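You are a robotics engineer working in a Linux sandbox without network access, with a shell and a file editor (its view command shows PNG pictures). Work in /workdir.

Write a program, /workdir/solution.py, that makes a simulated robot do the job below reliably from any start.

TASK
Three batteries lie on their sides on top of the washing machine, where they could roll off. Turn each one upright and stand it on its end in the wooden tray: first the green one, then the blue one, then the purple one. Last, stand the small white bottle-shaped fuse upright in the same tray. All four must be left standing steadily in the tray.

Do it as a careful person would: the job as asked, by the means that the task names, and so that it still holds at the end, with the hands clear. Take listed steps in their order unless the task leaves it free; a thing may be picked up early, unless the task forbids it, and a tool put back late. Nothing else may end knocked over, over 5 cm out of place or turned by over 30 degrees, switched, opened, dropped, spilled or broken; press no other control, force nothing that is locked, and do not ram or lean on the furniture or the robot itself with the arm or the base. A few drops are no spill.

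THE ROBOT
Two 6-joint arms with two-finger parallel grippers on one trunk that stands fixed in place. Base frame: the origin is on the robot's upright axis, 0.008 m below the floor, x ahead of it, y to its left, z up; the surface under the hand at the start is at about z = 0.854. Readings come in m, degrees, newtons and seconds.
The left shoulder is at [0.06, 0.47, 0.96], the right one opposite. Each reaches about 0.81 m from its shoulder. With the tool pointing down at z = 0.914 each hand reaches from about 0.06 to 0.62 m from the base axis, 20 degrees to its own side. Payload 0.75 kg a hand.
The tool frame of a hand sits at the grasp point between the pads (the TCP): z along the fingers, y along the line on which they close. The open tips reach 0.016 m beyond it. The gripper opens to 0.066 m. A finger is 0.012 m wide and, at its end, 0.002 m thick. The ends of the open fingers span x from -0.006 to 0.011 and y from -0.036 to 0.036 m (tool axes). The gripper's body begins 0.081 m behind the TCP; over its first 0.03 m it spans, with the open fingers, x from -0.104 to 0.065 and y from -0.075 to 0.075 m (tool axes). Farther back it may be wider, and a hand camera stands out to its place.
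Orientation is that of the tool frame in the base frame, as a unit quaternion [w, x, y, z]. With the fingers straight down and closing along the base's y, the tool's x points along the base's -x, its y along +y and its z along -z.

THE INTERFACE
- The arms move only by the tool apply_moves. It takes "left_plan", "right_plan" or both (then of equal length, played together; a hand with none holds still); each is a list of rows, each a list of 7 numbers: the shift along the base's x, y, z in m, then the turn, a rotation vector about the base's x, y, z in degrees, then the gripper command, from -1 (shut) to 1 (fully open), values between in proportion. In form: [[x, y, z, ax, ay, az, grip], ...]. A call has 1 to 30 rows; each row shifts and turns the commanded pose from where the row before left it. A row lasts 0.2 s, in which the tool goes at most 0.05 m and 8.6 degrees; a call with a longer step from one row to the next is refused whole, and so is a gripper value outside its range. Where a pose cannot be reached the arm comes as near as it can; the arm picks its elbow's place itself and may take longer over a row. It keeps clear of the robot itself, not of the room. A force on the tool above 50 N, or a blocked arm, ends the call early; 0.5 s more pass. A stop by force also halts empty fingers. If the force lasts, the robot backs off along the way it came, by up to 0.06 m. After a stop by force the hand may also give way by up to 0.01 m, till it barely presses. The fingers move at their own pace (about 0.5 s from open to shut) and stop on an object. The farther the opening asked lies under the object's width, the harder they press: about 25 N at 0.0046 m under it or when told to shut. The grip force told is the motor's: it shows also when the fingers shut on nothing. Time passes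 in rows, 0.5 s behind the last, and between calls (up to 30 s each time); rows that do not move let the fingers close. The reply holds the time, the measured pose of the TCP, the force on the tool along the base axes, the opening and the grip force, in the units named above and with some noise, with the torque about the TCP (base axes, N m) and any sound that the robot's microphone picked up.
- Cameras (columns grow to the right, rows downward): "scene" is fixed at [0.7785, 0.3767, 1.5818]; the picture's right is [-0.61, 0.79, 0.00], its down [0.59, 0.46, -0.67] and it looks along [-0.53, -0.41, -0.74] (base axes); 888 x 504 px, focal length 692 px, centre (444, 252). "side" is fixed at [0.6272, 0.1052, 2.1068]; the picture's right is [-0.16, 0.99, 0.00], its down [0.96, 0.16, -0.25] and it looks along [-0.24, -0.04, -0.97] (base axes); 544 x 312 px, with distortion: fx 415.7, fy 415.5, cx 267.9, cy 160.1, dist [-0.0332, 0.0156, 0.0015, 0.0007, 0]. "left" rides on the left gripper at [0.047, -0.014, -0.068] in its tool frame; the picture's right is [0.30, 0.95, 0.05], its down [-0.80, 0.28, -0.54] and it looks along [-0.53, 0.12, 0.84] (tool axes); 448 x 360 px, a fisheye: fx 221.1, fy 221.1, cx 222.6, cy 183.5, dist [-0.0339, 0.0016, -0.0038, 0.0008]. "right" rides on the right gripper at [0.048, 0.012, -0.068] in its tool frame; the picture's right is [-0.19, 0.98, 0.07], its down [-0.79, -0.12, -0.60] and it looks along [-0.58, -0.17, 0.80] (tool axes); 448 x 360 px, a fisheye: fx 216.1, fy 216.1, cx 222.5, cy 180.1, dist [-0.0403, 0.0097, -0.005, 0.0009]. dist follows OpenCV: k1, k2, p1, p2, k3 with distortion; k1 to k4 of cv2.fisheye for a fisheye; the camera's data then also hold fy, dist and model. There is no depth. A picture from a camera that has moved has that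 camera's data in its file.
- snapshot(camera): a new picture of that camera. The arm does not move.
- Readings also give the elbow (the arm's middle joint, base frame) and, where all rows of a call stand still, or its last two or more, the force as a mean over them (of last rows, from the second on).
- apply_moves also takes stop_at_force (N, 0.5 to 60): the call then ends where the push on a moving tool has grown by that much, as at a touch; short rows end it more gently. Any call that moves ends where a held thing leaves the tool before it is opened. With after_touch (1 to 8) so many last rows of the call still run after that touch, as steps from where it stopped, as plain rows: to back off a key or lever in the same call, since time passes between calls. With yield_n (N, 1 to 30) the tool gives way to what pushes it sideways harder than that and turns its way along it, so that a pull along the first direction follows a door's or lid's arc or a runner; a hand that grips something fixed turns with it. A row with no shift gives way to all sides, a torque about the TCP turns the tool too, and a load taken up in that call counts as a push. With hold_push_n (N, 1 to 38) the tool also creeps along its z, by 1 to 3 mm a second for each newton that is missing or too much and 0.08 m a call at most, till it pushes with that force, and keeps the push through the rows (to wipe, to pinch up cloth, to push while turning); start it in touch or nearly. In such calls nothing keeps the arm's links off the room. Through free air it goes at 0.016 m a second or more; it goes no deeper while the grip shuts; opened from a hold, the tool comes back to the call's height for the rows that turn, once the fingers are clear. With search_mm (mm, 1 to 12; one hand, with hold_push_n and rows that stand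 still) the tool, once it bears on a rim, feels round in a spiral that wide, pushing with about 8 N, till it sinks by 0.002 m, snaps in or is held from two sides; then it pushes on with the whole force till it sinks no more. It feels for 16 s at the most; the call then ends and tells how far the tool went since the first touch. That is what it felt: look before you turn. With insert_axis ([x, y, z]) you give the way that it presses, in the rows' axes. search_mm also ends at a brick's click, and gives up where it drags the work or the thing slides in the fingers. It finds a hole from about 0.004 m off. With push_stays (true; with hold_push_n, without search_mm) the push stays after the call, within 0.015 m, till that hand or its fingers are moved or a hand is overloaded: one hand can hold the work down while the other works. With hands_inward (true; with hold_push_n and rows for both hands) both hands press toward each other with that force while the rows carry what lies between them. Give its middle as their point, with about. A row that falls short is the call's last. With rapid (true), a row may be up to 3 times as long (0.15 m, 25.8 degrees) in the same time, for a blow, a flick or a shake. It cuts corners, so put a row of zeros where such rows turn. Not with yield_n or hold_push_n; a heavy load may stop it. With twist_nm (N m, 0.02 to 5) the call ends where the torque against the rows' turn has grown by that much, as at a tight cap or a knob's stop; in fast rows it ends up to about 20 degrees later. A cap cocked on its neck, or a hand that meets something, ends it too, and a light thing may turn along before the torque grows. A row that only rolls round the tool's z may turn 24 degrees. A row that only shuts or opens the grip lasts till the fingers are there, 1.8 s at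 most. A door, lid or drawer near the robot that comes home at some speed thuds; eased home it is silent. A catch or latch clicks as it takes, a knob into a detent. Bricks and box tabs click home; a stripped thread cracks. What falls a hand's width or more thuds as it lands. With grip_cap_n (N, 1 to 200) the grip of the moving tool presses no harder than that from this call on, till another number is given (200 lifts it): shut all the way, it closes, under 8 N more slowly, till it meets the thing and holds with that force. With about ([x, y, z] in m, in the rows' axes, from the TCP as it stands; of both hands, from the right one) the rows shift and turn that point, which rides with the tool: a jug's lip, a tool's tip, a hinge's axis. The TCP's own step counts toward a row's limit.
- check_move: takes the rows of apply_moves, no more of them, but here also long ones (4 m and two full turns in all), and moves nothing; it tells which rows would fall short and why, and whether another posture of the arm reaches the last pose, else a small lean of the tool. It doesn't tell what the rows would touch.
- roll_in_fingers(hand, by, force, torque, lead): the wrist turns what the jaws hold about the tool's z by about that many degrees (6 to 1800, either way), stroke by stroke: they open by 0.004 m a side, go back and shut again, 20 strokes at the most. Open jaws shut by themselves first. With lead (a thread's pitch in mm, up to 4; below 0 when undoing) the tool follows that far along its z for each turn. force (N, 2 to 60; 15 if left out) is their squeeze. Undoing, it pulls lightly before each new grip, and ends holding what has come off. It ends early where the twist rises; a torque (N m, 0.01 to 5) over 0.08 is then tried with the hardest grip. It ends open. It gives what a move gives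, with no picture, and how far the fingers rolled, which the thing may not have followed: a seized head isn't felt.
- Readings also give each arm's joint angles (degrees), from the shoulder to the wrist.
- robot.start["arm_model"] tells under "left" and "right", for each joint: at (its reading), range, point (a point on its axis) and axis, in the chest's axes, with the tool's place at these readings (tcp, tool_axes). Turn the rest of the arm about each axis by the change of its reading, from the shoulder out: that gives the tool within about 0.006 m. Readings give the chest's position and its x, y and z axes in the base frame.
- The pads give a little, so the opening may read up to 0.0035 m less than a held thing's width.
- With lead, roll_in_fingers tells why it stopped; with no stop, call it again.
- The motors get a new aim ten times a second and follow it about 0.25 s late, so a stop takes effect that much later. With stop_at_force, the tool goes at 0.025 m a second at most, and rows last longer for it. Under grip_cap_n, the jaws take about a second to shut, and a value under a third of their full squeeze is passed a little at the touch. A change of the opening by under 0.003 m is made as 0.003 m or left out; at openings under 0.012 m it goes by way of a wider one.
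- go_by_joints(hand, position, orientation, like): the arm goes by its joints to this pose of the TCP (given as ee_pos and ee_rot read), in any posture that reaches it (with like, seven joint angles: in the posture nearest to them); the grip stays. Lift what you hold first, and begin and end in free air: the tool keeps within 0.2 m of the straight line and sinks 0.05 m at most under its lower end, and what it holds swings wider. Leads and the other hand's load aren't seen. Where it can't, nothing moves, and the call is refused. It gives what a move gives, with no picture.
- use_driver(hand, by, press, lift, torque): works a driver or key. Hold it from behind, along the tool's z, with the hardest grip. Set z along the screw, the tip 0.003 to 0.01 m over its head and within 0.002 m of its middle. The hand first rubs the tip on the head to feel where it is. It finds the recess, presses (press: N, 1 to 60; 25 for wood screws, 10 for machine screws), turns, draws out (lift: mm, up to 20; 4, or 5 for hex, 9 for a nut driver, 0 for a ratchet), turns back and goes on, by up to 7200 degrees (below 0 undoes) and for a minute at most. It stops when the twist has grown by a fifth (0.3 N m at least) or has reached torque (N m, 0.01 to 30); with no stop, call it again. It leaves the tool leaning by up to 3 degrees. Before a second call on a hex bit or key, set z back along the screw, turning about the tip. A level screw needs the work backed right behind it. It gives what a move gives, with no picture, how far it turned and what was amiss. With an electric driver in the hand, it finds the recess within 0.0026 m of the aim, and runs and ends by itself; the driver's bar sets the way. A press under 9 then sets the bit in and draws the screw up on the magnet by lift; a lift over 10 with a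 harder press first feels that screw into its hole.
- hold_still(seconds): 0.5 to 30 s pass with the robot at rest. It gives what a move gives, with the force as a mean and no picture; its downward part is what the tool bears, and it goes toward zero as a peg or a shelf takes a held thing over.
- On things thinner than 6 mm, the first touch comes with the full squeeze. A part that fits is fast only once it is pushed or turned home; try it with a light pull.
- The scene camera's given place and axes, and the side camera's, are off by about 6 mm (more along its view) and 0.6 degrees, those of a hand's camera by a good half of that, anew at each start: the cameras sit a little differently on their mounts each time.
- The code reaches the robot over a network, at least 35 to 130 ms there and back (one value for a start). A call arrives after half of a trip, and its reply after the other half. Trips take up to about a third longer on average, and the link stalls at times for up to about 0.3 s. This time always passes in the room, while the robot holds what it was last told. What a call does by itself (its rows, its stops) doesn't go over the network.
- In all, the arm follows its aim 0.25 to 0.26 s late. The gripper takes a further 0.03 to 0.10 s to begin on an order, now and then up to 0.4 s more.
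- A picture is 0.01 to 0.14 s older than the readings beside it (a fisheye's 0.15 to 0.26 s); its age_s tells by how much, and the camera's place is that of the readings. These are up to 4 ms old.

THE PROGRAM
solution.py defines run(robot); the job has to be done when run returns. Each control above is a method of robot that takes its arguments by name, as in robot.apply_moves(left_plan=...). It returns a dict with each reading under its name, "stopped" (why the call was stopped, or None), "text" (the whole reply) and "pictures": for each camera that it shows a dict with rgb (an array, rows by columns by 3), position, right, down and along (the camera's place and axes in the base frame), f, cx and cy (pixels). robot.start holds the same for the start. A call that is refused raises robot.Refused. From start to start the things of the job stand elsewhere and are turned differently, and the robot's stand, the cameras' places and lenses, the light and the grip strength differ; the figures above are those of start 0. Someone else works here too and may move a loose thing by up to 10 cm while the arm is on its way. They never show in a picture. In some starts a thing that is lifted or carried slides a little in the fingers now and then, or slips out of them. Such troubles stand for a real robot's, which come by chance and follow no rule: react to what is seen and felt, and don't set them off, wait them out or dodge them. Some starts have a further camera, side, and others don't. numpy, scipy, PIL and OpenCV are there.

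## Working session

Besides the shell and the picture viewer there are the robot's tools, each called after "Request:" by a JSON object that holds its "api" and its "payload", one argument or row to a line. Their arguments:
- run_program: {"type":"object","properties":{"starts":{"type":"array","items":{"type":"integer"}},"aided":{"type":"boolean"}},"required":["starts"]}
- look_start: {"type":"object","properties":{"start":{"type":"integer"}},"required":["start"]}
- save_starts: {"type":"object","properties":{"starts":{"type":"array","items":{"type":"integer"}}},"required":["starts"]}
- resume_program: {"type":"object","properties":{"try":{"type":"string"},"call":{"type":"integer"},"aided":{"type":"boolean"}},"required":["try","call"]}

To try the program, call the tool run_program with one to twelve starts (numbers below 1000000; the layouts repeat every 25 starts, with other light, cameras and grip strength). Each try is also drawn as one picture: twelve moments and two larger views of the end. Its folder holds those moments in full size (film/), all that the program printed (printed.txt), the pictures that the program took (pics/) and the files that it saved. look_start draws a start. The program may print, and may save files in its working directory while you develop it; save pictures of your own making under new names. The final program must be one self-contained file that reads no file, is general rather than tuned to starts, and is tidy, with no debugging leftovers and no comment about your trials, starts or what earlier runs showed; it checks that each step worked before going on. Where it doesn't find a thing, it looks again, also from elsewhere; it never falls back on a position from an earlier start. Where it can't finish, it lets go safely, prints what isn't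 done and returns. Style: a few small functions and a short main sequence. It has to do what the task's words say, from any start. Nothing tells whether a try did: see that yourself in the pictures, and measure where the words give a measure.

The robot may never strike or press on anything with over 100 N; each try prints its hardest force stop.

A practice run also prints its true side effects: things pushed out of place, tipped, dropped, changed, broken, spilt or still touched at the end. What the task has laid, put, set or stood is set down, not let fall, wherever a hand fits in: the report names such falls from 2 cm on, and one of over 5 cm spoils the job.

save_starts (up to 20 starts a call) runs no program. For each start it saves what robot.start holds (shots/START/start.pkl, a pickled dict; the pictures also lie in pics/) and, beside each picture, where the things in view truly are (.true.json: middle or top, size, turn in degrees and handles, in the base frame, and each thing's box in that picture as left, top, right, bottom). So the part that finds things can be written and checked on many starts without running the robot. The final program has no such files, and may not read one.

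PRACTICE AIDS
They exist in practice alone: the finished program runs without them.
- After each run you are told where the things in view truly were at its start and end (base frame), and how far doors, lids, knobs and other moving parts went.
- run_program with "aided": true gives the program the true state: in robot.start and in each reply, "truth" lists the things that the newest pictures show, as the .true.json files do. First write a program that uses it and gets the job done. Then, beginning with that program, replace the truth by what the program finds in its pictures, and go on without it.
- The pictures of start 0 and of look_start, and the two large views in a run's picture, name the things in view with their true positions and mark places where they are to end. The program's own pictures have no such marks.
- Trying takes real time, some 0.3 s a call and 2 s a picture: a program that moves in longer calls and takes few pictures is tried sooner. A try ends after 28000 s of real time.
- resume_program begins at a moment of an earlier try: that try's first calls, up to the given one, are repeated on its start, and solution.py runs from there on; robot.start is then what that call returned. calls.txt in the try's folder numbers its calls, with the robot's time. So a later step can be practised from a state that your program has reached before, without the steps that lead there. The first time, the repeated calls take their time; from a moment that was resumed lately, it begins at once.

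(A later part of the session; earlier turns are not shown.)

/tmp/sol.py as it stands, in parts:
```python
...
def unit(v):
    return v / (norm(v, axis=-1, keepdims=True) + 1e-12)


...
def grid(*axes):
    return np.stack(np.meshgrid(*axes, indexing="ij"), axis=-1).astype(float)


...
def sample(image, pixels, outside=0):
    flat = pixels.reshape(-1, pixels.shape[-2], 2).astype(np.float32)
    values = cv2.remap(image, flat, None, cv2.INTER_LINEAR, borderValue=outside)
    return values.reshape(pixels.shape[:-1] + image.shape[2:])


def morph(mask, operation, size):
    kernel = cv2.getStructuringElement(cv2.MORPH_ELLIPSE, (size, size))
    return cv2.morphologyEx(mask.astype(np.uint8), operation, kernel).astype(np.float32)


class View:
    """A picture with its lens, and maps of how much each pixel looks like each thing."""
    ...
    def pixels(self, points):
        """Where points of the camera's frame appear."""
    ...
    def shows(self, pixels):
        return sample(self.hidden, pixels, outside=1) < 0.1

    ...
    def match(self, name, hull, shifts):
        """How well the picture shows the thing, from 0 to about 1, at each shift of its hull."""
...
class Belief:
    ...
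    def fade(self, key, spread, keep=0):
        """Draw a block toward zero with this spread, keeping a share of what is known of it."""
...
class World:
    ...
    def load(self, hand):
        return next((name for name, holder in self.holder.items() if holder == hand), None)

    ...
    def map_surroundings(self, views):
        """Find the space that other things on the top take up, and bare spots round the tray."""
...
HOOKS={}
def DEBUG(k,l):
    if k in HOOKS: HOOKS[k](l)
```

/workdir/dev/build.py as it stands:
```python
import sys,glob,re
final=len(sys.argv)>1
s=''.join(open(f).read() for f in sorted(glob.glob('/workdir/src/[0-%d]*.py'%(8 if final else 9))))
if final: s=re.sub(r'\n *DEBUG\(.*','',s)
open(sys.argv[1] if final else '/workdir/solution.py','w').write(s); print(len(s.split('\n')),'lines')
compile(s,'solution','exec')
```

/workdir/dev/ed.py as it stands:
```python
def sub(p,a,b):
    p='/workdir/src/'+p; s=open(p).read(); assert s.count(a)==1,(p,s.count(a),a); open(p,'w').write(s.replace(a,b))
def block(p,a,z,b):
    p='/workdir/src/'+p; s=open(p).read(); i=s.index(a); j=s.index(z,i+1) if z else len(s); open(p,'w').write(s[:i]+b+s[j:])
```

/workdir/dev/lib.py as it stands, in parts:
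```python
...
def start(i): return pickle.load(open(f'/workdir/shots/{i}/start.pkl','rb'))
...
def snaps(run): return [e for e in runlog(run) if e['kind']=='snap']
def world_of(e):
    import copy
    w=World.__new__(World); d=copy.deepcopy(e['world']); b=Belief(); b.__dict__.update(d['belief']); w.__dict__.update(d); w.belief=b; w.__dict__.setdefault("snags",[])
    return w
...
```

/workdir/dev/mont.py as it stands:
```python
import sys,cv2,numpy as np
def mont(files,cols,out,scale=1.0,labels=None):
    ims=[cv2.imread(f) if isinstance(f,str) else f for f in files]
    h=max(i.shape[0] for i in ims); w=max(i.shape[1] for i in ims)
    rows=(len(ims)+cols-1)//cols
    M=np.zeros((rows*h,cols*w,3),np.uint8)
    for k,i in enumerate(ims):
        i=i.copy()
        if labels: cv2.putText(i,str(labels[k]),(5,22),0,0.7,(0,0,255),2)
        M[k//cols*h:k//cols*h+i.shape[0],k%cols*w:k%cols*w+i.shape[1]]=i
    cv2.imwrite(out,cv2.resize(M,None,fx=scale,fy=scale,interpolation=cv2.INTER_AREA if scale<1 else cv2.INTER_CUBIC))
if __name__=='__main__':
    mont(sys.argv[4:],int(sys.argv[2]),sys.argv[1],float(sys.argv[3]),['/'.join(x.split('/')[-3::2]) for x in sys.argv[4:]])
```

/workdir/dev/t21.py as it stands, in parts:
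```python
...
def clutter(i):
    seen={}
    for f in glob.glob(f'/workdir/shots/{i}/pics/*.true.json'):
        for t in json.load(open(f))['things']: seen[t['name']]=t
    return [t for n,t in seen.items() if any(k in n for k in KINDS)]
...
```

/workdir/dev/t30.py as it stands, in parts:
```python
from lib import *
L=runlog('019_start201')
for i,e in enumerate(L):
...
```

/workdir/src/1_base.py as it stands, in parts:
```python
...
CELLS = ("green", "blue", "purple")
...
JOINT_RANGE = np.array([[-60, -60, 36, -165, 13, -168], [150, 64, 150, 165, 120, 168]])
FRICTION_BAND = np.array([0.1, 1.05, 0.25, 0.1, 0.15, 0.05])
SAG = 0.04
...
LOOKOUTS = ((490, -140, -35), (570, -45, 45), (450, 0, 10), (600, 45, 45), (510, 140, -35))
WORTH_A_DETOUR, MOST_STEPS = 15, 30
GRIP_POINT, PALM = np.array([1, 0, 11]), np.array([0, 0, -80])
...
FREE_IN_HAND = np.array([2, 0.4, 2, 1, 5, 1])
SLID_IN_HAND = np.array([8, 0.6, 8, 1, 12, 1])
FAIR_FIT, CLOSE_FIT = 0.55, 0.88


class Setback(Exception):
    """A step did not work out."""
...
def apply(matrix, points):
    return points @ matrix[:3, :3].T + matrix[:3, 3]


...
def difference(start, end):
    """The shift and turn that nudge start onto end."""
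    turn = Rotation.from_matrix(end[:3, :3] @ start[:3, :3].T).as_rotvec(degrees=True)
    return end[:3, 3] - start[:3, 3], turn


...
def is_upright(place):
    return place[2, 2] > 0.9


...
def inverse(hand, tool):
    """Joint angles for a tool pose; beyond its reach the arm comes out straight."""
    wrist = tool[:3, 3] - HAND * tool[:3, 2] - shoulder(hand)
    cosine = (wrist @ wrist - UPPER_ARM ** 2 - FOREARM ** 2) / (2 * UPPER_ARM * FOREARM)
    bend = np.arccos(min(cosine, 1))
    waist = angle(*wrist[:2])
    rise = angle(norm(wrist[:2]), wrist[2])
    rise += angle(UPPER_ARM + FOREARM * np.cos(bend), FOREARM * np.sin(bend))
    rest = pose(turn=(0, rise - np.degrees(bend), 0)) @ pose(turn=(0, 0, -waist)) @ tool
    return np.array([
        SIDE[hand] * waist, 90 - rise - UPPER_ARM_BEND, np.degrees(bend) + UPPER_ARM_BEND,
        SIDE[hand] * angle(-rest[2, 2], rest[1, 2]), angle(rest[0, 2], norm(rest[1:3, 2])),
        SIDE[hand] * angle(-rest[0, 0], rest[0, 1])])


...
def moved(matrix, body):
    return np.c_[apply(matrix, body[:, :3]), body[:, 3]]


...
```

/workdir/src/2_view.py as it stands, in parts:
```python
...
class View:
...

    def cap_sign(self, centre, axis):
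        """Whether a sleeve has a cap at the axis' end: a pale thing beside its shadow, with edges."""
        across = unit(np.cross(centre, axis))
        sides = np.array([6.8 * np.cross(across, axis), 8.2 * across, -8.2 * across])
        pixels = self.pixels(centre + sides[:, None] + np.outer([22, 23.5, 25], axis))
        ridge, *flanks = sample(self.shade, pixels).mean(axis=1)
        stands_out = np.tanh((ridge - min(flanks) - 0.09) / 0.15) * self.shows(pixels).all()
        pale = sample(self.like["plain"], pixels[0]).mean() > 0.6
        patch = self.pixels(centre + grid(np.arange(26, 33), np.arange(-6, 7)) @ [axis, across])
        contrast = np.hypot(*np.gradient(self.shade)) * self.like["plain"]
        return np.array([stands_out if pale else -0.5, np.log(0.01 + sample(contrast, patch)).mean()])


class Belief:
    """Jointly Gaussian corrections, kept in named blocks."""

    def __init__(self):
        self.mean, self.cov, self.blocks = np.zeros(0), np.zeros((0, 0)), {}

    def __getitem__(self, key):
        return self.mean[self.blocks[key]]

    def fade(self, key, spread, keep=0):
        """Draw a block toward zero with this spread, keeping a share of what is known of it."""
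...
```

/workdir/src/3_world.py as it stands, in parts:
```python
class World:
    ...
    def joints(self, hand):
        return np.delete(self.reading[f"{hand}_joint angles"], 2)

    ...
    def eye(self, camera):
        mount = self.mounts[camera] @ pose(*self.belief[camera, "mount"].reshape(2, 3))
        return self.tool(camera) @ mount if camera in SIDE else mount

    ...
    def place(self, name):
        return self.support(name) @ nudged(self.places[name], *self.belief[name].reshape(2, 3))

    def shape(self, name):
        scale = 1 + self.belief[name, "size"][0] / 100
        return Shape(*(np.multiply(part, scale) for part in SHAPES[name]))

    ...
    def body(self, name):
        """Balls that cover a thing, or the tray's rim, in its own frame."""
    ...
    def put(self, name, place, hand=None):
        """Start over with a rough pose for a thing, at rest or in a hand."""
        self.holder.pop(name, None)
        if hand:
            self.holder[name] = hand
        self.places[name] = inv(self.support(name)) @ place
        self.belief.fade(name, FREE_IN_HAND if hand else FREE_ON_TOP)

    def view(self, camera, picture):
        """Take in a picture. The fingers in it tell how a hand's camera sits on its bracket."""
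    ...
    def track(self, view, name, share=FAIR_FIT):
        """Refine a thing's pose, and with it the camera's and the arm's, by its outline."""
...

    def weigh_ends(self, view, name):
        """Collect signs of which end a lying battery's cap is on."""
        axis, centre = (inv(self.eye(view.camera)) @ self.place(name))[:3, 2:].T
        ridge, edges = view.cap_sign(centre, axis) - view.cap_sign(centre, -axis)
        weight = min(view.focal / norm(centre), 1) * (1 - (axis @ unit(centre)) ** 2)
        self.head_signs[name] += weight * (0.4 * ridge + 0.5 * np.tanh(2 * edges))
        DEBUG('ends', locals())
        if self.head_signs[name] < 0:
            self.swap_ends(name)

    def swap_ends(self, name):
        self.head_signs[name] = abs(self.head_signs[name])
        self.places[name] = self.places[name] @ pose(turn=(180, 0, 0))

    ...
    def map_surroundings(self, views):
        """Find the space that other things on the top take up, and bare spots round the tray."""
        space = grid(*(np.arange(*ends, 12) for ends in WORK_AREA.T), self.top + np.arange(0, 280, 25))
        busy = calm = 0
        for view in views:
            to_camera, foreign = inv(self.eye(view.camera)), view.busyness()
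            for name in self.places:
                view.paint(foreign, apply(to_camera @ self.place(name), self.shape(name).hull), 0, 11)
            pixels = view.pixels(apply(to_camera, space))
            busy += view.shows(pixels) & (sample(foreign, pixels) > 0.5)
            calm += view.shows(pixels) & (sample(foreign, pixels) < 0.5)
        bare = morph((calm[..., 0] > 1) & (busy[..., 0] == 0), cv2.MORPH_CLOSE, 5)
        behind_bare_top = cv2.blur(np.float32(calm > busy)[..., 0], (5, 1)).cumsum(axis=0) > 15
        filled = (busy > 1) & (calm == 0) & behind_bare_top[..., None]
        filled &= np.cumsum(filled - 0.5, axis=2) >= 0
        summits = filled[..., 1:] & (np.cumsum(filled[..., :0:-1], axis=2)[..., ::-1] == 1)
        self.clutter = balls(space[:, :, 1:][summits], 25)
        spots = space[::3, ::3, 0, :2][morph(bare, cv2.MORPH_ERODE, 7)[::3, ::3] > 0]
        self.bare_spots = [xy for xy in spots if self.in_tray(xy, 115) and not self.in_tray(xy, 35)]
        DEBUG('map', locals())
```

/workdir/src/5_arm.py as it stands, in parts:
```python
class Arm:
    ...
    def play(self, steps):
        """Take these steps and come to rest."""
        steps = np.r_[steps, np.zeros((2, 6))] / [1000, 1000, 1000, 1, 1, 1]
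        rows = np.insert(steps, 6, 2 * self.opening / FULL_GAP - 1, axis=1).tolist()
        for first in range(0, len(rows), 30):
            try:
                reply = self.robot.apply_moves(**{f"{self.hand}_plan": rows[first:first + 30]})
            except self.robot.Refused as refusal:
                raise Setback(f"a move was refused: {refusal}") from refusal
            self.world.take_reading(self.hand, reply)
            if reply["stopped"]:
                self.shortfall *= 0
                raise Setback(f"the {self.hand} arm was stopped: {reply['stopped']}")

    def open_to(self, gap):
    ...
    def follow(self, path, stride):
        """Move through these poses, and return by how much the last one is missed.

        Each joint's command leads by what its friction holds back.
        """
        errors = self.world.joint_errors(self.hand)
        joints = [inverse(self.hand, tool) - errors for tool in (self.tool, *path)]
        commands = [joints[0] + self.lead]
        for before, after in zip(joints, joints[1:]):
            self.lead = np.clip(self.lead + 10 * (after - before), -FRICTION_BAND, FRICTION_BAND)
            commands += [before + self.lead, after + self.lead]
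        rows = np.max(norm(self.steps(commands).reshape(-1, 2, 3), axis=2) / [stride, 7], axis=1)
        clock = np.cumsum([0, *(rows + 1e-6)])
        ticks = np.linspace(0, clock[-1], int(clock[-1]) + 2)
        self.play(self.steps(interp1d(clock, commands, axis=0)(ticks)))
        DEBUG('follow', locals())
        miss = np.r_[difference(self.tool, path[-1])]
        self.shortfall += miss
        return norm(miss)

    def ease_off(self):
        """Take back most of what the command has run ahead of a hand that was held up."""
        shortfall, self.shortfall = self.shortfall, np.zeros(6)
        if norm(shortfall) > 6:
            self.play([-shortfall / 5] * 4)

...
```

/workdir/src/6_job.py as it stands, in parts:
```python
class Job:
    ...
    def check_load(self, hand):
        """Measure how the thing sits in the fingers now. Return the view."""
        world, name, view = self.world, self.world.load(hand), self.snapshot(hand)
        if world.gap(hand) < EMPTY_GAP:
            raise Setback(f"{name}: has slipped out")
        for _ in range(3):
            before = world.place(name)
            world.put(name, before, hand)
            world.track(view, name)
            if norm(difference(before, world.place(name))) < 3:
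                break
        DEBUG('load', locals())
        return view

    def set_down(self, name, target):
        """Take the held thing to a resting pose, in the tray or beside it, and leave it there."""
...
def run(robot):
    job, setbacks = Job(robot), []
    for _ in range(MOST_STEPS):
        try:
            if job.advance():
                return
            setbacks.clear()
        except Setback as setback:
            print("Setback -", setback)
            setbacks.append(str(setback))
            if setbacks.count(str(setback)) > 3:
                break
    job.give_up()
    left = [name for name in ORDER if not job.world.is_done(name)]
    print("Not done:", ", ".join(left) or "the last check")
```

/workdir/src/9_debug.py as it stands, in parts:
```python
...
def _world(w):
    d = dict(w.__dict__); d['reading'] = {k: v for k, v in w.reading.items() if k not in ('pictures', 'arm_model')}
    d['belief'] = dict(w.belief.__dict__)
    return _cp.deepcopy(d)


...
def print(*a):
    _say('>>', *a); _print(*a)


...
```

```bash
cd /workdir/dev; cat > e.py <<'EOF'
from ed import *
sub('1_base.py','''SLID_IN_HAND = np.array([8, 0.6, 8, 1, 12, 1])
FAIR_FIT, CLOSE_FIT = 0.55, 0.88
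''','''SLID_IN_HAND = np.array([8, 0.6, 8, 1, 20, 1])
FAIR_FIT, GOOD_FIT, CLOSE_FIT = 0.55, 0.8, 0.92
''')
sub('3_world.py','''    def weigh_ends(self''','''    def track_load(self, view, name):
        """Track a held thing. Unless it fits closely, try whether it has slid a long way."""
        trials = (FREE_IN_HAND, CLOSE_FIT), (SLID_IN_HAND, GOOD_FIT), (FREE_IN_HAND, FAIR_FIT)
        for _ in range(5):
            before = self.place(name)
            self.put(name, before, self.holder[name])
            for spread, share in trials:
                self.belief.fade(name, spread)
                if self.track(view, name, share) is not False:
                    break
            if norm(difference(before, self.place(name))) < 2:
                break

    def weigh_ends(self''')
block('6_job.py','''        for _ in range(3):
            before = world.place(name)''',"        DEBUG('load'",'''        before = moved(world.place(name), world.body(name))
        world.track_load(view, name)
''')
sub('6_job.py','''        DEBUG('load', locals())
''','''        DEBUG('load', locals())
        if norm(moved(world.place(name), world.body(name)) - before, axis=1).max() > 7:
            raise Setback(f"{name}: has slid in the fingers")
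''')
EOF
python3 e.py
cat > t34.py <<'EOF'
# dataset of cap views
from lib import *
D=[]
runs=sorted(os.path.basename(os.path.dirname(f)) for f in glob.glob('/workdir/runs/01[25789]_*/log.pkl'))[int(sys.argv[1])::2]
for run in runs:
    S=snaps(run); seen=set()
    for i,e in enumerate(S):
        w=world_of(e); v=None
        if 'check_others' in e['where'] or 'check_load' in e['where']: continue
        for n in CELLS:
            if n not in w.places or n in w.holder or is_upright(w.place(n)): continue
            sure=w.head_signs[n]>2; flip=1
            if not sure:
                for e2 in S[i+1:i+14]:
                    w2=world_of(e2)
                    if n not in w2.holder and norm(w2.place(n)[:3,3]-w.place(n)[:3,3])<12 and w2.head_signs[n]>1.5: sure=True; flip=np.sign(w2.place(n)[:3,2]@w.place(n)[:3,2]); break
            if run=='018_start203' and n=='blue' and i>76: sure=True; flip=np.sign(w.place(n)[0,2])
            if not sure: continue
            c=(inv(w.eye(e['camera']))@w.place(n))[:3,3]; key=(n,e['camera'],*np.round(c/40))
            if key in seen: continue
            seen.add(key)
            v=v or w.view(e['camera'],e['picture']); a0=w.place(n)[:3,2]*flip
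            if not w.track(v,n): continue
            axis,centre=(inv(w.eye(v.camera))@w.place(n))[:3,2:].T; axis=axis*np.sign(a0@w.place(n)[:3,2])
            pic=dict(e['picture'],rgb=cv2.imencode('.png',e['picture']['rgb'])[1])
            D.append(dict(run=run,i=i,name=n,cam=e['camera'],where=e['where'],pic=pic,axis=axis,centre=centre,xy=w.place(n)[:2,3]))
pickle.dump(D,open(f'/tmp/caps{sys.argv[1]}.pkl','wb')); print(len(D))
EOF
time (python3 t34.py 0 & sleep 5; python3 t34.py 1; wait)
```

```text
641
636
real	1m49.351s
user	3m27.980s
sys	0m1.590s
```

```bash
cd /workdir/dev; cat > t35.py <<'EOF'
from lib import *
D=pickle.load(open(f'/tmp/caps{sys.argv[1]}.pkl','rb'))
for d in D:
    p=d.pop('pic'); p['rgb']=cv2.imdecode(p['rgb'],1); v=View(d['cam'],p); c=v.pixels(d['centre']); h=int(12+55*v.focal/norm(d['centre']))
    x0,y0=max(0,int(c[0])-h),max(0,int(c[1])-h); s=np.s_[y0:int(c[1])+h,x0:int(c[0])+h]
    v.rgb,v.shade,v.hidden=v.rgb[s].copy(),v.shade[s].copy(),v.hidden[s].copy(); v.like={k:v.like[k][s].copy() for k in('plain','vivid','finger')}; v.lens[:2,2]-=[x0,y0]
    d['view']=v.__dict__
pickle.dump(D,open(f'/tmp/capv{sys.argv[1]}.pkl','wb'))
EOF
(python3 t35.py 0 & sleep 5; python3 t35.py 1; wait)
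cat > t36.py <<'EOF'
from lib import *
D=sum([pickle.load(open(f'/tmp/capv{k}.pkl','rb')) for k in (0,1)],[])
for d in D: v=View.__new__(View); v.__dict__=d['view']; d['view']=v
def score(d,f=View.cap_sign):
    v,axis,centre=d['view'],d['axis'],d['centre']; r,e=f(v,centre,axis)-f(v,centre,-axis)
    return min(v.focal/norm(centre),1)*(1-(axis@unit(centre))**2),r,e
def crop(d):
    v=d['view']; c=d['centre']; p=v.pixels(c); q=v.pixels(c+30*d['axis'])-v.pixels(c-30*d['axis']); k=110/norm(q); u=unit(q)*k
    A=np.array([[u[0],u[1]],[-u[1],u[0]]]); M=np.c_[A,[100,50]-A@p]
    return np.uint8((cv2.warpAffine(v.rgb[...,::-1].copy(),M,(200,100),flags=cv2.INTER_CUBIC)*210).clip(0,255))
if __name__=='__main__':
    R=np.array([score(d) for d in D]); s=R[:,0]*(.4*R[:,1]+.5*np.tanh(2*R[:,2]))
    cos=np.array([d['axis']@unit(d['centre']) for d in D]); dist=np.array([norm(d['centre']) for d in D]); cam=np.array([d['cam'] for d in D])
    for nm,m in dict(scene=cam=='scene',side=cam=='side',far=np.isin(cam,['left','right'])&(dist>250),near=dist<=250).items():
        for lo,hi in((-1,-.6),(-.6,0),(0,.6),(.6,1)):
            k=m&(cos>lo)&(cos<=hi)
            if k.any(): print(nm,lo,hi,k.sum(),'wrong %.2f mean %.2f min %.2f | ridge wrong %.2f edge wrong %.2f'%((s[k]<0).mean(),s[k].mean(),s[k].min(),(R[k,1]<0).mean(),(R[k,2]<0).mean()))
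    I=np.argsort(s)[:42]; mont([crop(D[i]) for i in I],6,'/workdir/pics/a.png',1,['%s %.1f %.1f'%(D[i]['run'][9:],*R[i,1:]) for i in I])
EOF
python3 t36.py
```

```text
scene -1 -0.6 10 wrong 0.00 mean 0.46 min 0.36 | ridge wrong 0.00 edge wrong 0.00
scene -0.6 0 65 wrong 0.00 mean 0.58 min 0.15 | ridge wrong 0.02 edge wrong 0.00
scene 0 0.6 51 wrong 0.06 mean 0.49 min -0.09 | ridge wrong 0.00 edge wrong 0.22
scene 0.6 1 10 wrong 0.40 mean 0.11 min -0.25 | ridge wrong 0.00 edge wrong 0.50
side -0.6 0 46 wrong 0.04 mean 0.27 min -0.12 | ridge wrong 0.02 edge wrong 0.07
side 0 0.6 55 wrong 0.15 mean 0.24 min -0.08 | ridge wrong 0.00 edge wrong 0.16
far -1 -0.6 75 wrong 0.21 mean 0.08 min -0.22 | ridge wrong 0.21 edge wrong 0.39
far -0.6 0 114 wrong 0.11 mean 0.31 min -0.50 | ridge wrong 0.39 edge wrong 0.11
far 0 0.6 97 wrong 0.23 mean 0.30 min -0.51 | ridge wrong 0.23 edge wrong 0.27
far 0.6 1 136 wrong 0.24 mean 0.12 min -0.21 | ridge wrong 0.04 edge wrong 0.48
near -1 -0.6 53 wrong 0.11 mean 0.31 min -0.40 | ridge wrong 0.08 edge wrong 0.19
near -0.6 0 326 wrong 0.06 mean 0.73 min -0.95 | ridge wrong 0.09 edge wrong 0.06
near 0 0.6 185 wrong 0.12 mean 0.64 min -0.63 | ridge wrong 0.05 edge wrong 0.20
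near 0.6 1 54 wrong 0.11 mean 0.25 min -0.27 | ridge wrong 0.00 edge wrong 0.39
```

View /workdir/pics/a.png

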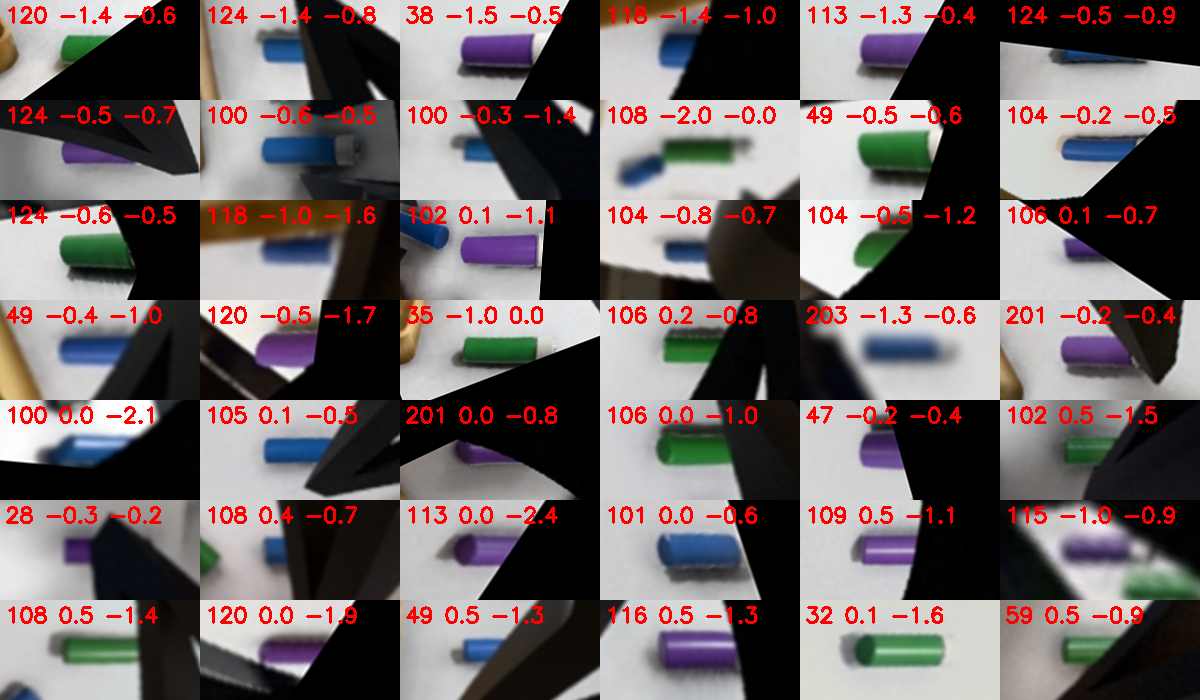

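```bash
cd /workdir/dev; cat > t37.py <<'EOF'
from t36 import *
def feats(self,centre,axis):
    across = unit(np.cross(centre, axis))
    sides = np.array([6.8 * np.cross(across, axis), 8.2 * across, -8.2 * across])
    pixels = self.pixels(centre + sides[:, None] + np.outer([22, 23.5, 25], axis))
    ridge, *flanks = sample(self.shade, pixels).mean(axis=1)
    so = np.tanh((ridge - min(flanks) - 0.09) / 0.15)
    pale = sample(self.like["plain"], pixels[0]).mean() > 0.6
    patch = self.pixels(centre + grid(np.arange(26, 33), np.arange(-6, 7)) @ [axis, across])
    contrast = np.hypot(*np.gradient(self.shade)) * self.like["plain"]
    cl=[sample(morph(self.like['plain']*(1-self.hidden),cv2.MORPH_ERODE,k),patch).min()>.5 for k in (1,3,5,7)]
    cl2=[sample(morph(self.hidden,cv2.MORPH_DILATE,k),patch,1).max()<.5 for k in (1,5,9)]
    return [so,self.shows(pixels).all(),pale,np.log(0.01 + sample(contrast, patch)).mean(),*cl,*cl2]
F=np.array([[feats(d['view'],d['centre'],s*d['axis']) for s in (1,-1)] for d in D],float)
cos=np.array([d['axis']@unit(d['centre']) for d in D]); dist=np.array([norm(d['centre']) for d in D]); cam=np.array([d['cam'] for d in D]); res=np.array([min(1,d['view'].focal/norm(d['centre'])) for d in D])
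pick=np.array([d['where'].startswith('pick') for d in D]); b=np.array([d['run']=='018_start203' and d['name']=='blue' for d in D])
def rep(nm,s):
    print('%-14s'%nm,*['| %s %.2f %.2f %.2f'%(n,s[m].mean(),(s[m]<-.05).mean(),s[m].min()) for n,m in dict(scene=cam=='scene',side=cam=='side',far=np.isin(cam,['left','right'])&(dist>250),near=(dist<=250)&~pick,pick=pick,b203=b).items()])
df=lambda x:x[:,0]-x[:,1]; s2=1-cos**2
r0=df(np.where(F[...,2],F[...,0]*F[...,1],-.5)); e=np.tanh(2*df(F[...,3])); r1=df(np.where(F[...,2],F[...,0],-.5)*F[...,1]); r2=df(F[...,2]*F[...,0]*F[...,1]); r3=r2*(F[...,1]*F[...,2]).all(1)
if __name__=='__main__':
  rep('old',res*s2*(.4*r0+.5*e))
  for n,r in (('r1',r1),('r2',r2),('r3',r3)):
    rep(n+' only',res*s2*.4*r)
    for k in (4,6,8,9,10): rep(f'{n} m{k}',res*s2*(.4*r+.5*e*F[...,k].all(1)))
    rep(f'{n} m9 sq',res*s2*(.4*r+.5*e*s2*F[...,9].all(1)))
    rep(f'{n} m10 sq',res*s2*(.4*r+.5*e*s2*F[...,10].all(1)))
EOF
python3 t37.py
```

```text
old            | scene 0.51 0.04 -0.25 | side 0.26 0.05 -0.12 | far 0.21 0.15 -0.51 | near 0.59 0.10 -0.95 | pick 0.63 0.07 -0.63 | b203 0.23 0.26 -0.34
r1 only        | scene 0.27 0.01 -0.10 | side 0.14 0.00 -0.03 | far 0.10 0.13 -0.50 | near 0.31 0.04 -0.40 | pick 0.32 0.04 -0.33 | b203 0.08 0.21 -0.29
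r1 m4          | scene 0.45 0.05 -0.25 | side 0.25 0.03 -0.08 | far 0.19 0.08 -0.50 | near 0.50 0.04 -0.40 | pick 0.50 0.03 -0.33 | b203 0.09 0.16 -0.29
r1 m6          | scene 0.42 0.03 -0.10 | side 0.23 0.03 -0.08 | far 0.16 0.09 -0.50 | near 0.46 0.04 -0.40 | pick 0.47 0.04 -0.33 | b203 0.08 0.21 -0.29
r1 m8          | scene 0.48 0.05 -0.25 | side 0.25 0.03 -0.08 | far 0.20 0.10 -0.50 | near 0.52 0.03 -0.40 | pick 0.58 0.04 -0.33 | b203 0.08 0.16 -0.29
r1 m9          | scene 0.47 0.05 -0.25 | side 0.25 0.03 -0.08 | far 0.19 0.10 -0.50 | near 0.51 0.04 -0.40 | pick 0.57 0.04 -0.33 | b203 0.08 0.21 -0.29
r1 m10         | scene 0.47 0.04 -0.25 | side 0.25 0.02 -0.08 | far 0.19 0.11 -0.50 | near 0.50 0.04 -0.40 | pick 0.55 0.05 -0.33 | b203 0.08 0.21 -0.29
r1 m9 sq       | scene 0.44 0.02 -0.14 | side 0.25 0.02 -0.07 | far 0.18 0.09 -0.50 | near 0.48 0.03 -0.40 | pick 0.56 0.03 -0.33 | b203 0.08 0.21 -0.29
r1 m10 sq      | scene 0.44 0.01 -0.14 | side 0.24 0.02 -0.07 | far 0.17 0.09 -0.50 | near 0.48 0.03 -0.40 | pick 0.54 0.04 -0.33 | b203 0.08 0.21 -0.29
r2 only        | scene 0.25 0.01 -0.10 | side 0.14 0.00 -0.03 | far 0.08 0.15 -0.50 | near 0.30 0.04 -0.40 | pick 0.30 0.04 -0.33 | b203 0.06 0.26 -0.29
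r2 m4          | scene 0.43 0.07 -0.36 | side 0.25 0.03 -0.08 | far 0.17 0.10 -0.50 | near 0.49 0.04 -0.40 | pick 0.49 0.03 -0.33 | b203 0.07 0.21 -0.29
r2 m6          | scene 0.40 0.04 -0.24 | side 0.23 0.03 -0.08 | far 0.14 0.11 -0.50 | near 0.45 0.04 -0.40 | pick 0.46 0.04 -0.33 | b203 0.06 0.26 -0.29
r2 m8          | scene 0.45 0.07 -0.36 | side 0.25 0.03 -0.08 | far 0.17 0.13 -0.50 | near 0.51 0.04 -0.40 | pick 0.57 0.05 -0.33 | b203 0.07 0.21 -0.29
r2 m9          | scene 0.44 0.07 -0.36 | side 0.25 0.03 -0.08 | far 0.17 0.13 -0.50 | near 0.49 0.05 -0.40 | pick 0.56 0.04 -0.33 | b203 0.06 0.26 -0.29
r2 m10         | scene 0.44 0.05 -0.36 | side 0.25 0.02 -0.08 | far 0.16 0.14 -0.50 | near 0.49 0.05 -0.40 | pick 0.54 0.05 -0.33 | b203 0.06 0.26 -0.29
r2 m9 sq       | scene 0.42 0.06 -0.25 | side 0.25 0.02 -0.07 | far 0.16 0.10 -0.50 | near 0.47 0.04 -0.40 | pick 0.54 0.03 -0.33 | b203 0.06 0.26 -0.29
r2 m10 sq      | scene 0.42 0.04 -0.25 | side 0.24 0.02 -0.07 | far 0.15 0.11 -0.50 | near 0.46 0.04 -0.40 | pick 0.52 0.04 -0.33 | b203 0.06 0.26 -0.29
r3 only        | scene 0.20 0.00 0.00 | side 0.14 0.00 -0.03 | far 0.05 0.08 -0.50 | near 0.22 0.01 -0.24 | pick 0.25 0.01 -0.27 | b203 -0.02 0.11 -0.19
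r3 m4          | scene 0.38 0.08 -0.36 | side 0.25 0.03 -0.08 | far 0.14 0.05 -0.50 | near 0.41 0.02 -0.24 | pick 0.43 0.02 -0.27 | b203 -0.01 0.05 -0.19
r3 m6          | scene 0.35 0.05 -0.36 | side 0.23 0.03 -0.08 | far 0.11 0.04 -0.50 | near 0.37 0.01 -0.16 | pick 0.40 0.02 -0.27 | b203 -0.02 0.11 -0.19
r3 m8          | scene 0.40 0.08 -0.36 | side 0.25 0.03 -0.08 | far 0.15 0.09 -0.50 | near 0.43 0.03 -0.24 | pick 0.51 0.06 -0.28 | b203 -0.01 0.05 -0.19
r3 m9          | scene 0.39 0.08 -0.36 | side 0.25 0.03 -0.08 | far 0.15 0.09 -0.50 | near 0.41 0.03 -0.24 | pick 0.50 0.05 -0.27 | b203 -0.02 0.11 -0.19
r3 m10         | scene 0.39 0.07 -0.36 | side 0.25 0.02 -0.08 | far 0.14 0.09 -0.50 | near 0.41 0.03 -0.24 | pick 0.48 0.05 -0.27 | b203 -0.02 0.11 -0.19
r3 m9 sq       | scene 0.37 0.07 -0.31 | side 0.24 0.02 -0.07 | far 0.13 0.05 -0.50 | near 0.39 0.02 -0.14 | pick 0.48 0.03 -0.19 | b203 -0.02 0.11 -0.19
r3 m10 sq      | scene 0.37 0.05 -0.31 | side 0.24 0.02 -0.07 | far 0.13 0.06 -0.50 | near 0.38 0.02 -0.14 | pick 0.46 0.03 -0.19 | b203 -0.02 0.11 -0.19
```

```bash
cd /workdir/dev; cat > e.py <<'EOF'
from ed import *
block('2_view.py','    def cap_sign(self','\n\nclass Belief','''    def cap_ridge(self, centre, axis):
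        """Whether a pale thing stands out from its shadow at the axis' end of a sleeve."""
        across = unit(np.cross(centre, axis))
        sides = np.array([6.8 * np.cross(across, axis), 8.2 * across, -8.2 * across])
        pixels = self.pixels(centre + sides[:, None] + np.outer([22, 23.5, 25], axis))
        ridge, *flanks = sample(self.shade, pixels).mean(axis=1)
        pale = sample(self.like["plain"], pixels[0]).mean() > 0.6
        return self.shows(pixels).all() * (np.tanh((ridge - min(flanks) - 0.09) / 0.15) if pale else -0.5)

    def cap_sign(self, centre, axis):
        """How much speaks for a sleeve's cap being at the axis' end rather than at the other."""
        beyond = grid(np.arange(26, 33), np.arange(-6, 7)) @ [axis, unit(np.cross(centre, axis))]
        patches = self.pixels(np.array([centre + beyond, centre - beyond]))
        contrast = np.hypot(*np.gradient(self.shade)) * self.like["plain"]
        head, foot = np.log(0.01 + sample(contrast, patches)).mean(axis=(1, 2))
        edges = self.shows(patches).all() * np.tanh(2 * (head - foot))
        ridge = self.cap_ridge(centre, axis) - self.cap_ridge(centre, -axis)
        side_on = 1 - (axis @ unit(centre)) ** 2
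        DEBUG('ends', locals())
        return min(self.focal / norm(centre), 1) * side_on * (0.4 * ridge + 0.5 * side_on * edges)
''')
block('3_world.py',"        ridge, edges = view.cap_sign","            self.swap_ends(name)",'''        self.head_signs[name] += view.cap_sign(centre, axis)
        if self.head_signs[name] < -0.1:
''')
sub('6_job.py','setbacks.count(str(setback)) > 3','setbacks.count(str(setback)) > MOST_RETRIES')
sub('1_base.py','WORTH_A_DETOUR, MOST_STEPS = 15, 30','WORTH_A_DETOUR, MOST_STEPS, MOST_RETRIES = 15, 36, 5')
EOF
python3 e.py; cat > t38.py <<'EOF'
from t37 import *
rep('new',np.array([d['view'].cap_sign(d['centre'],d['axis']) for d in D]))
S=snaps('019_start201'); w=world_of(S[31]); w.reading=world_of(S[30]).reading; ims=[]
for i in (27,28,29,30):
    e=S[i]; v=w.view(e['camera'],e['picture']); im=e['picture']['rgb'][...,::-1].copy()
    for p,c in zip(v.pixels(apply(inv(w.eye(v.camera)),w.clutter[:,:3])),w.clutter): cv2.circle(im,tuple(np.int32(p).tolist()),1,(0,0,255),-1)
    ims.append(cv2.resize(im,None,fx=360/im.shape[0],fy=360/im.shape[0]))
ims=[np.pad(i,((0,0),(0,640-i.shape[1]),(0,0))) for i in ims]
mont(ims,2,'/workdir/pics/a.png',1,[27,28,29,30])
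c=w.clutter; 
for x in np.unique(c[:,0])[::3]: k=c[c[:,0]==x]; print(x,k[:,1].min(),k[:,1].max(),len(k),(k[:,2]-w.top).max().round())
print(start(203)['arm_model']['left'])
EOF
python3 t38.py | cut -c1-1500
```

```text
new            | scene 0.45 0.02 -0.14 | side 0.25 0.02 -0.07 | far 0.18 0.09 -0.50 | near 0.49 0.03 -0.40 | pick 0.56 0.03 -0.33 | b203 0.08 0.21 -0.29
526.0 270.0 270.0 1 275.0
562.0 282.0 306.0 3 275.0
634.0 -366.0 -366.0 1 50.0
670.0 -366.0 318.0 10 100.0
706.0 -378.0 318.0 10 100.0
742.0 -402.0 318.0 12 100.0
778.0 -234.0 318.0 22 200.0
814.0 -222.0 306.0 13 225.0
850.0 186.0 294.0 10 150.0
{'at': [60.27, 16.73, 0.0, 61.35, 0.03, 102.67, 60.23], 'range': [[-175.0, 175.0], [-104.0, 70.0], [0.0, 0.0], [2.0, 178.0], [-175.0, 175.0], [-105.0, 126.0], [-175.0, 175.0]], 'point': [[0.06, 0.47, -0.048], [0.06, 0.47, 0.0], [0.06, 0.47, 0.0], [0.1311, 0.3455, 0.2702], [0.2281, 0.1756, 0.3115], [0.2766, 0.0906, 0.3321], [0.2759, 0.0917, 0.2274]], 'axis': [[0.0, 0.0, -1.0], [0.8684, 0.4959, 0.0], [0.0, 0.0, 0.0], [0.8684, 0.4959, 0.0], [-0.4852, 0.8497, -0.2065], [0.8685, 0.4958, -0.0005], [0.0069, -0.0111, 0.9999]], 'slides': [False, False, False, False, False, False, False], 'tcp': [0.2753, 0.0928, 0.1324], 'tool_axes': [[-1.0, 0.0, 0.0061], [0.0001, 0.9999, 0.0111], [-0.0061, 0.0111, -0.9999]]}
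```

View /workdir/pics/a.png

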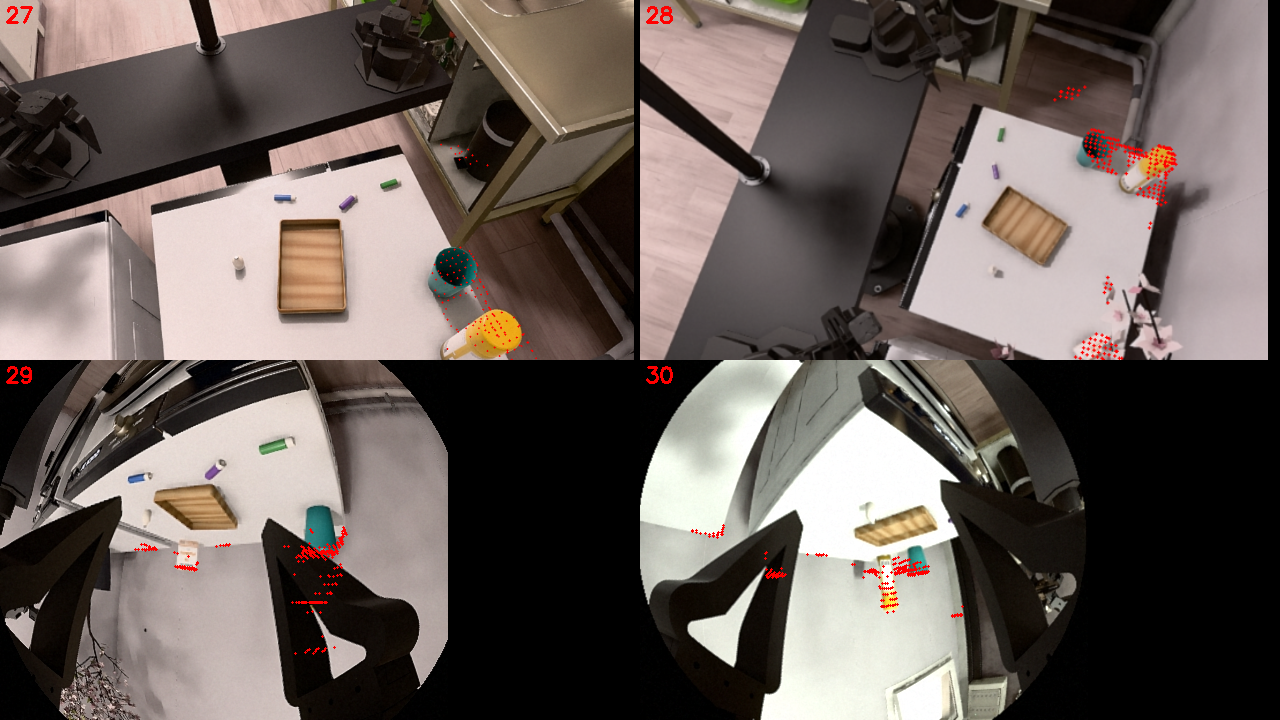

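```bash
cd /workdir/dev; cat > t39.py <<'EOF'
from lib import *
runs=sorted(os.path.basename(os.path.dirname(f)) for f in glob.glob('/workdir/runs/01[25679]_*/log.pkl'))[int(sys.argv[1])::2]
H={}; sol.HOOKS['map']=H.update
for run in runs:
    S=snaps(run); I=[i for i,e in enumerate(S) if e['where']=='survey' and e['camera']=='right']; n=I[0]+1
    for i in I[1:3]:
        w=world_of(S[i+1]); w.reading=world_of(S[i]).reading
        if w.holder: continue
        w.map_surroundings([w.view(e['camera'],e['picture']) for e in S[i+1-n:i+1]])
        f=H['filled']; keep=f[...,:3].any(2); sp=H['space'][:,:,1:]; a=sp[H['summits']&keep[...,None]]; b=sp[H['summits']&~keep[...,None]]
        if len(b) and len(a):
            d=np.hypot(cdist(b[:,:2],a[:,:2]),(b[:,2:]-a[:,2]).clip(0)).min(1); b=b[d>25]
        if len(b): print(run,i,len(a),len(b),(b-[0,0,w.top])[::max(1,len(b)//3)].round().astype(int).tolist())
EOF
(python3 t39.py 0 & sleep 5; python3 t39.py 1; wait); grep -h "out of reach" -r ../runs/*/trace.txt | head -3
```

```text
012_start100 30 115 2 [[586, -210, 75], [598, -210, 75]]
012_start102 17 241 10 [[574, -234, 125], [754, 294, 75], [766, 306, 75], [778, 318, 75]]
012_start102 30 240 6 [[550, -222, 125], [574, -234, 125], [586, -234, 125]]
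012_start104 17 265 7 [[574, -258, 75], [586, -246, 125], [610, -258, 100], [634, -270, 100]]
012_start104 30 252 5 [[586, -258, 125], [586, -246, 125], [598, -258, 125], [694, -246, 75], [706, -258, 75]]
012_start106 17 231 1 [[826, 282, 100]]
012_start106 30 227 4 [[598, 246, 100], [598, 258, 100], [610, 246, 100], [826, 282, 100]]
012_start108 30 155 1 [[634, 270, 225]]
015_start109 17 53 2 [[550, 330, 125], [562, 330, 125]]
015_start111 17 131 4 [[718, -150, 100], [766, 270, 200], [778, 282, 200], [838, 162, 100]]
015_start111 30 133 2 [[766, 270, 200], [778, 282, 200]]
015_start113 17 137 6 [[562, 294, 275], [574, 306, 275], [598, 306, 275]]
015_start113 30 128 5 [[562, 294, 275], [574, 294, 275], [574, 306, 275], [586, 306, 175], [598, 318, 275]]
015_start115 17 173 7 [[598, 270, 125], [622, 246, 100], [634, 246, 100], [658, 246, 75]]
015_start115 30 167 6 [[538, 330, 125], [562, 330, 125], [610, 258, 125]]
015_start117 17 182 7 [[610, 306, 275], [622, 330, 275], [682, 306, 100], [694, 306, 100]]
015_start117 30 179 3 [[622, 318, 225], [622, 330, 275], [634, 330, 225]]
015_start119 17 244 3 [[742, -150, 125], [862, -186, 100], [874, -258, 75]]
015_start119 30 256 1 [[874, -258, 75]]
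016_start40 17 130 1 [[586, -210, 125]]
016_start40 31 135 1 [[586, -210, 125]]
016_start42 17 199 22 [[574, 306, 200], [610, 318, 175], [658, 306, 125], [814, -222, 75]]
016_start42 31 195 26 [[574, 306, 200], [610, 318, 175], [658, 330, 75], [694, 306, 125]]
019_start201 17 235 11 [[526, 270, 275], [538, 306, 250], [550, 306, 275], [562, 306, 275]]
019_start201 30 235 13 [[526, 270, 275], [550, 282, 275], [562, 294, 275], [586, 318, 275]]
012_start101 17 278 9 [[562, -258, 75], [574, -246, 75], [598, -258, 75]]
012_start101 24 284 11 [[562, -258, 75], [574, -246, 75], [598, -258, 75], [610, -258, 75]]
012_start105 17 16 1 [[670, -150, 75]]
012_start107 17 89 4 [[586, -258, 100], [598, -258, 100], [610, -258, 75], [622, -258, 75]]
012_start107 30 94 6 [[586, -258, 100], [610, -258, 100], [634, -258, 100]]
012_start124 17 106 1 [[682, 186, 100]]
012_start124 26 112 2 [[682, 186, 100], [706, 162, 75]]
015_start110 17 68 2 [[586, 246, 225], [586, 258, 225]]
015_start110 30 73 6 [[562, 234, 175], [574, 234, 200], [586, 246, 225]]
015_start114 17 186 2 [[742, -210, 100], [754, -198, 100]]
015_start114 24 185 2 [[742, -210, 100], [754, -198, 100]]
015_start116 17 101 5 [[550, -186, 200], [562, -186, 200], [574, -186, 200], [586, -186, 175], [706, -306, 75]]
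015_start116 24 101 4 [[550, -186, 200], [562, -186, 200], [574, -186, 200], [694, -306, 75]]
016_start41 17 115 2 [[610, -186, 75], [622, -186, 75]]
016_start41 24 115 2 [[610, -186, 75], [622, -186, 75]]
016_start44 17 234 1 [[778, -258, 100]]
016_start44 26 235 2 [[766, -246, 125], [778, -258, 100]]
016_start48 17 162 5 [[574, -258, 75], [586, -258, 75], [598, -258, 75], [610, -258, 75], [814, -18, 200]]
016_start48 25 164 2 [[814, -18, 200], [838, -30, 100]]
017_start38 15 111 6 [[574, -234, 75], [598, -234, 75], [610, -234, 75]]
017_start47 15 152 1 [[850, -186, 75]]
017_start47 26 152 1 [[850, -186, 75]]
017_start59 15 81 1 [[586, 426, 75]]
```

```bash
cd /workdir/dev; cat > t40.py <<'EOF'
import glob,pickle,re,collections
n=0
for f in sorted(glob.glob('/workdir/runs/01[1-9]_*/log.pkl')):
    for e in pickle.load(open(f,'rb')):
        if e['kind']=='move':
            n+=1; r=e['reply']
            x=[l for l in r['text'].split('\n') if not re.match(r'time|chest|(left|right)(_| joints allow)',l)]
            if x: print(f[14:-8],r['time'],len(list(e['args'].values())[0]),bool(r['stopped']),str(x)[:200]); last=r
print(n,list(last))
EOF
python3 t40.py | tail -40
```

```text
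012_start124 83.2 27 True ['stopped in row 5 (left hand): the held thing left the tool; the commanded pose is now the measured one']
015_start116 149.3 7 True ['stopped in row 7 (left hand): the held thing left the tool; the commanded pose is now the measured one']
016_start44 96.9 10 True ['stopped in row 7 (left hand): the held thing left the tool; the commanded pose is now the measured one']
017_start35 193.5 7 True ['stopped in row 7 (right hand): the held thing left the tool; the commanded pose is now the measured one']
017_start35 274.7 19 True ['stopped in row 6 (left hand): the held thing left the tool; the commanded pose is now the measured one']
017_start35 306.5 24 True ['stopped in row 5 (right hand): the held thing left the tool; the commanded pose is now the measured one']
019_start201 157.1 30 False ['left hand out of reach, approached as far as the arm can: row 15 (row 15: the arm is stretched; short by 0.01 m and 3.0 degrees)']
6121 ['stopped', 'text', 'time', 'left_ee_pos', 'left_ee_rot', 'left_wrist_force', 'left_moment', 'left_finger_gap', 'left_gripper_force', 'left_joint angles', 'left_elbow', 'left hand out of reach, approached as far as the arm can', 'right_ee_pos', 'right_ee_rot', 'right_wrist_force', 'right_moment', 'right_finger_gap', 'right_gripper_force', 'right_joint angles', 'right_elbow', "left joints allow a turn about the tool's z of", 'chest position', 'chest axes']
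```

```bash
cd /workdir/dev; cat > e.py <<'EOF'
from ed import *
sub('3_world.py','''        filled &= np.cumsum(filled - 0.5, axis=2) >= 0
''','''        grounded = filled[..., :4].any(axis=2, keepdims=True)
        filled &= grounded & (np.cumsum(filled - 0.5, axis=2) >= 0)
''')
sub('1_base.py','''    """Joint angles for a tool pose; beyond its reach the arm comes out straight."""''','''    """Joint angles for a tool pose; beyond its reach the arm comes out almost straight."""''')
sub('1_base.py','np.arccos(min(cosine, 1))','np.arccos(min(cosine, 0.94))')
sub('5_arm.py','''            if reply["stopped"]:
                self.shortfall *= 0
                raise Setback(f"the {self.hand} arm was stopped: {reply['stopped']}")
''','''            if reply["stopped"] or "out of reach" in reply["text"]:
                self.shortfall *= 0
                raise Setback(f"{self.hand} arm: {reply['stopped'] or 'out of reach'}")
''')
sub('5_arm.py','if norm(shortfall) > 6:','if 6 < norm(shortfall) < 80:')
sub('5_arm.py','''        joints = [inverse(self.hand, tool) - errors for tool in (self.tool, *path)]
''','''        joints = np.array([inverse(self.hand, tool) - errors for tool in (self.tool, *path)])
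        joints[1:, 4] = joints[1:, 4].clip(max=WRIST_STOP)
''')
sub('1_base.py','''FRICTION_BAND =''','''WRIST_STOP = 124
FRICTION_BAND =''')
EOF
python3 e.py; python3 - <<'EOF'
import numpy as np
print(np.degrees(np.arccos(.94))+11.3)
EOF
cd ..; python3 dev/build.py; cd dev; python3 replay.py 018_start203 203 229; grep -A1 "#36" ../runs/018_start203/trace.txt
```

```text
31.248443588802704
1244 lines
Setback - green: has slid in the fingers
diverged ('/workdir/runs/018_start203/pics/099_right.png', 'left')
#36 t=94 right set_down/check_load gre 2/27 gre 29/29 gre 29/29
    in hand [4.1 0.2 33.5] pivot -155.2 skew -0.2 gap 13.3 at [660.7 -104.9 922.3] tilt 20.6
```

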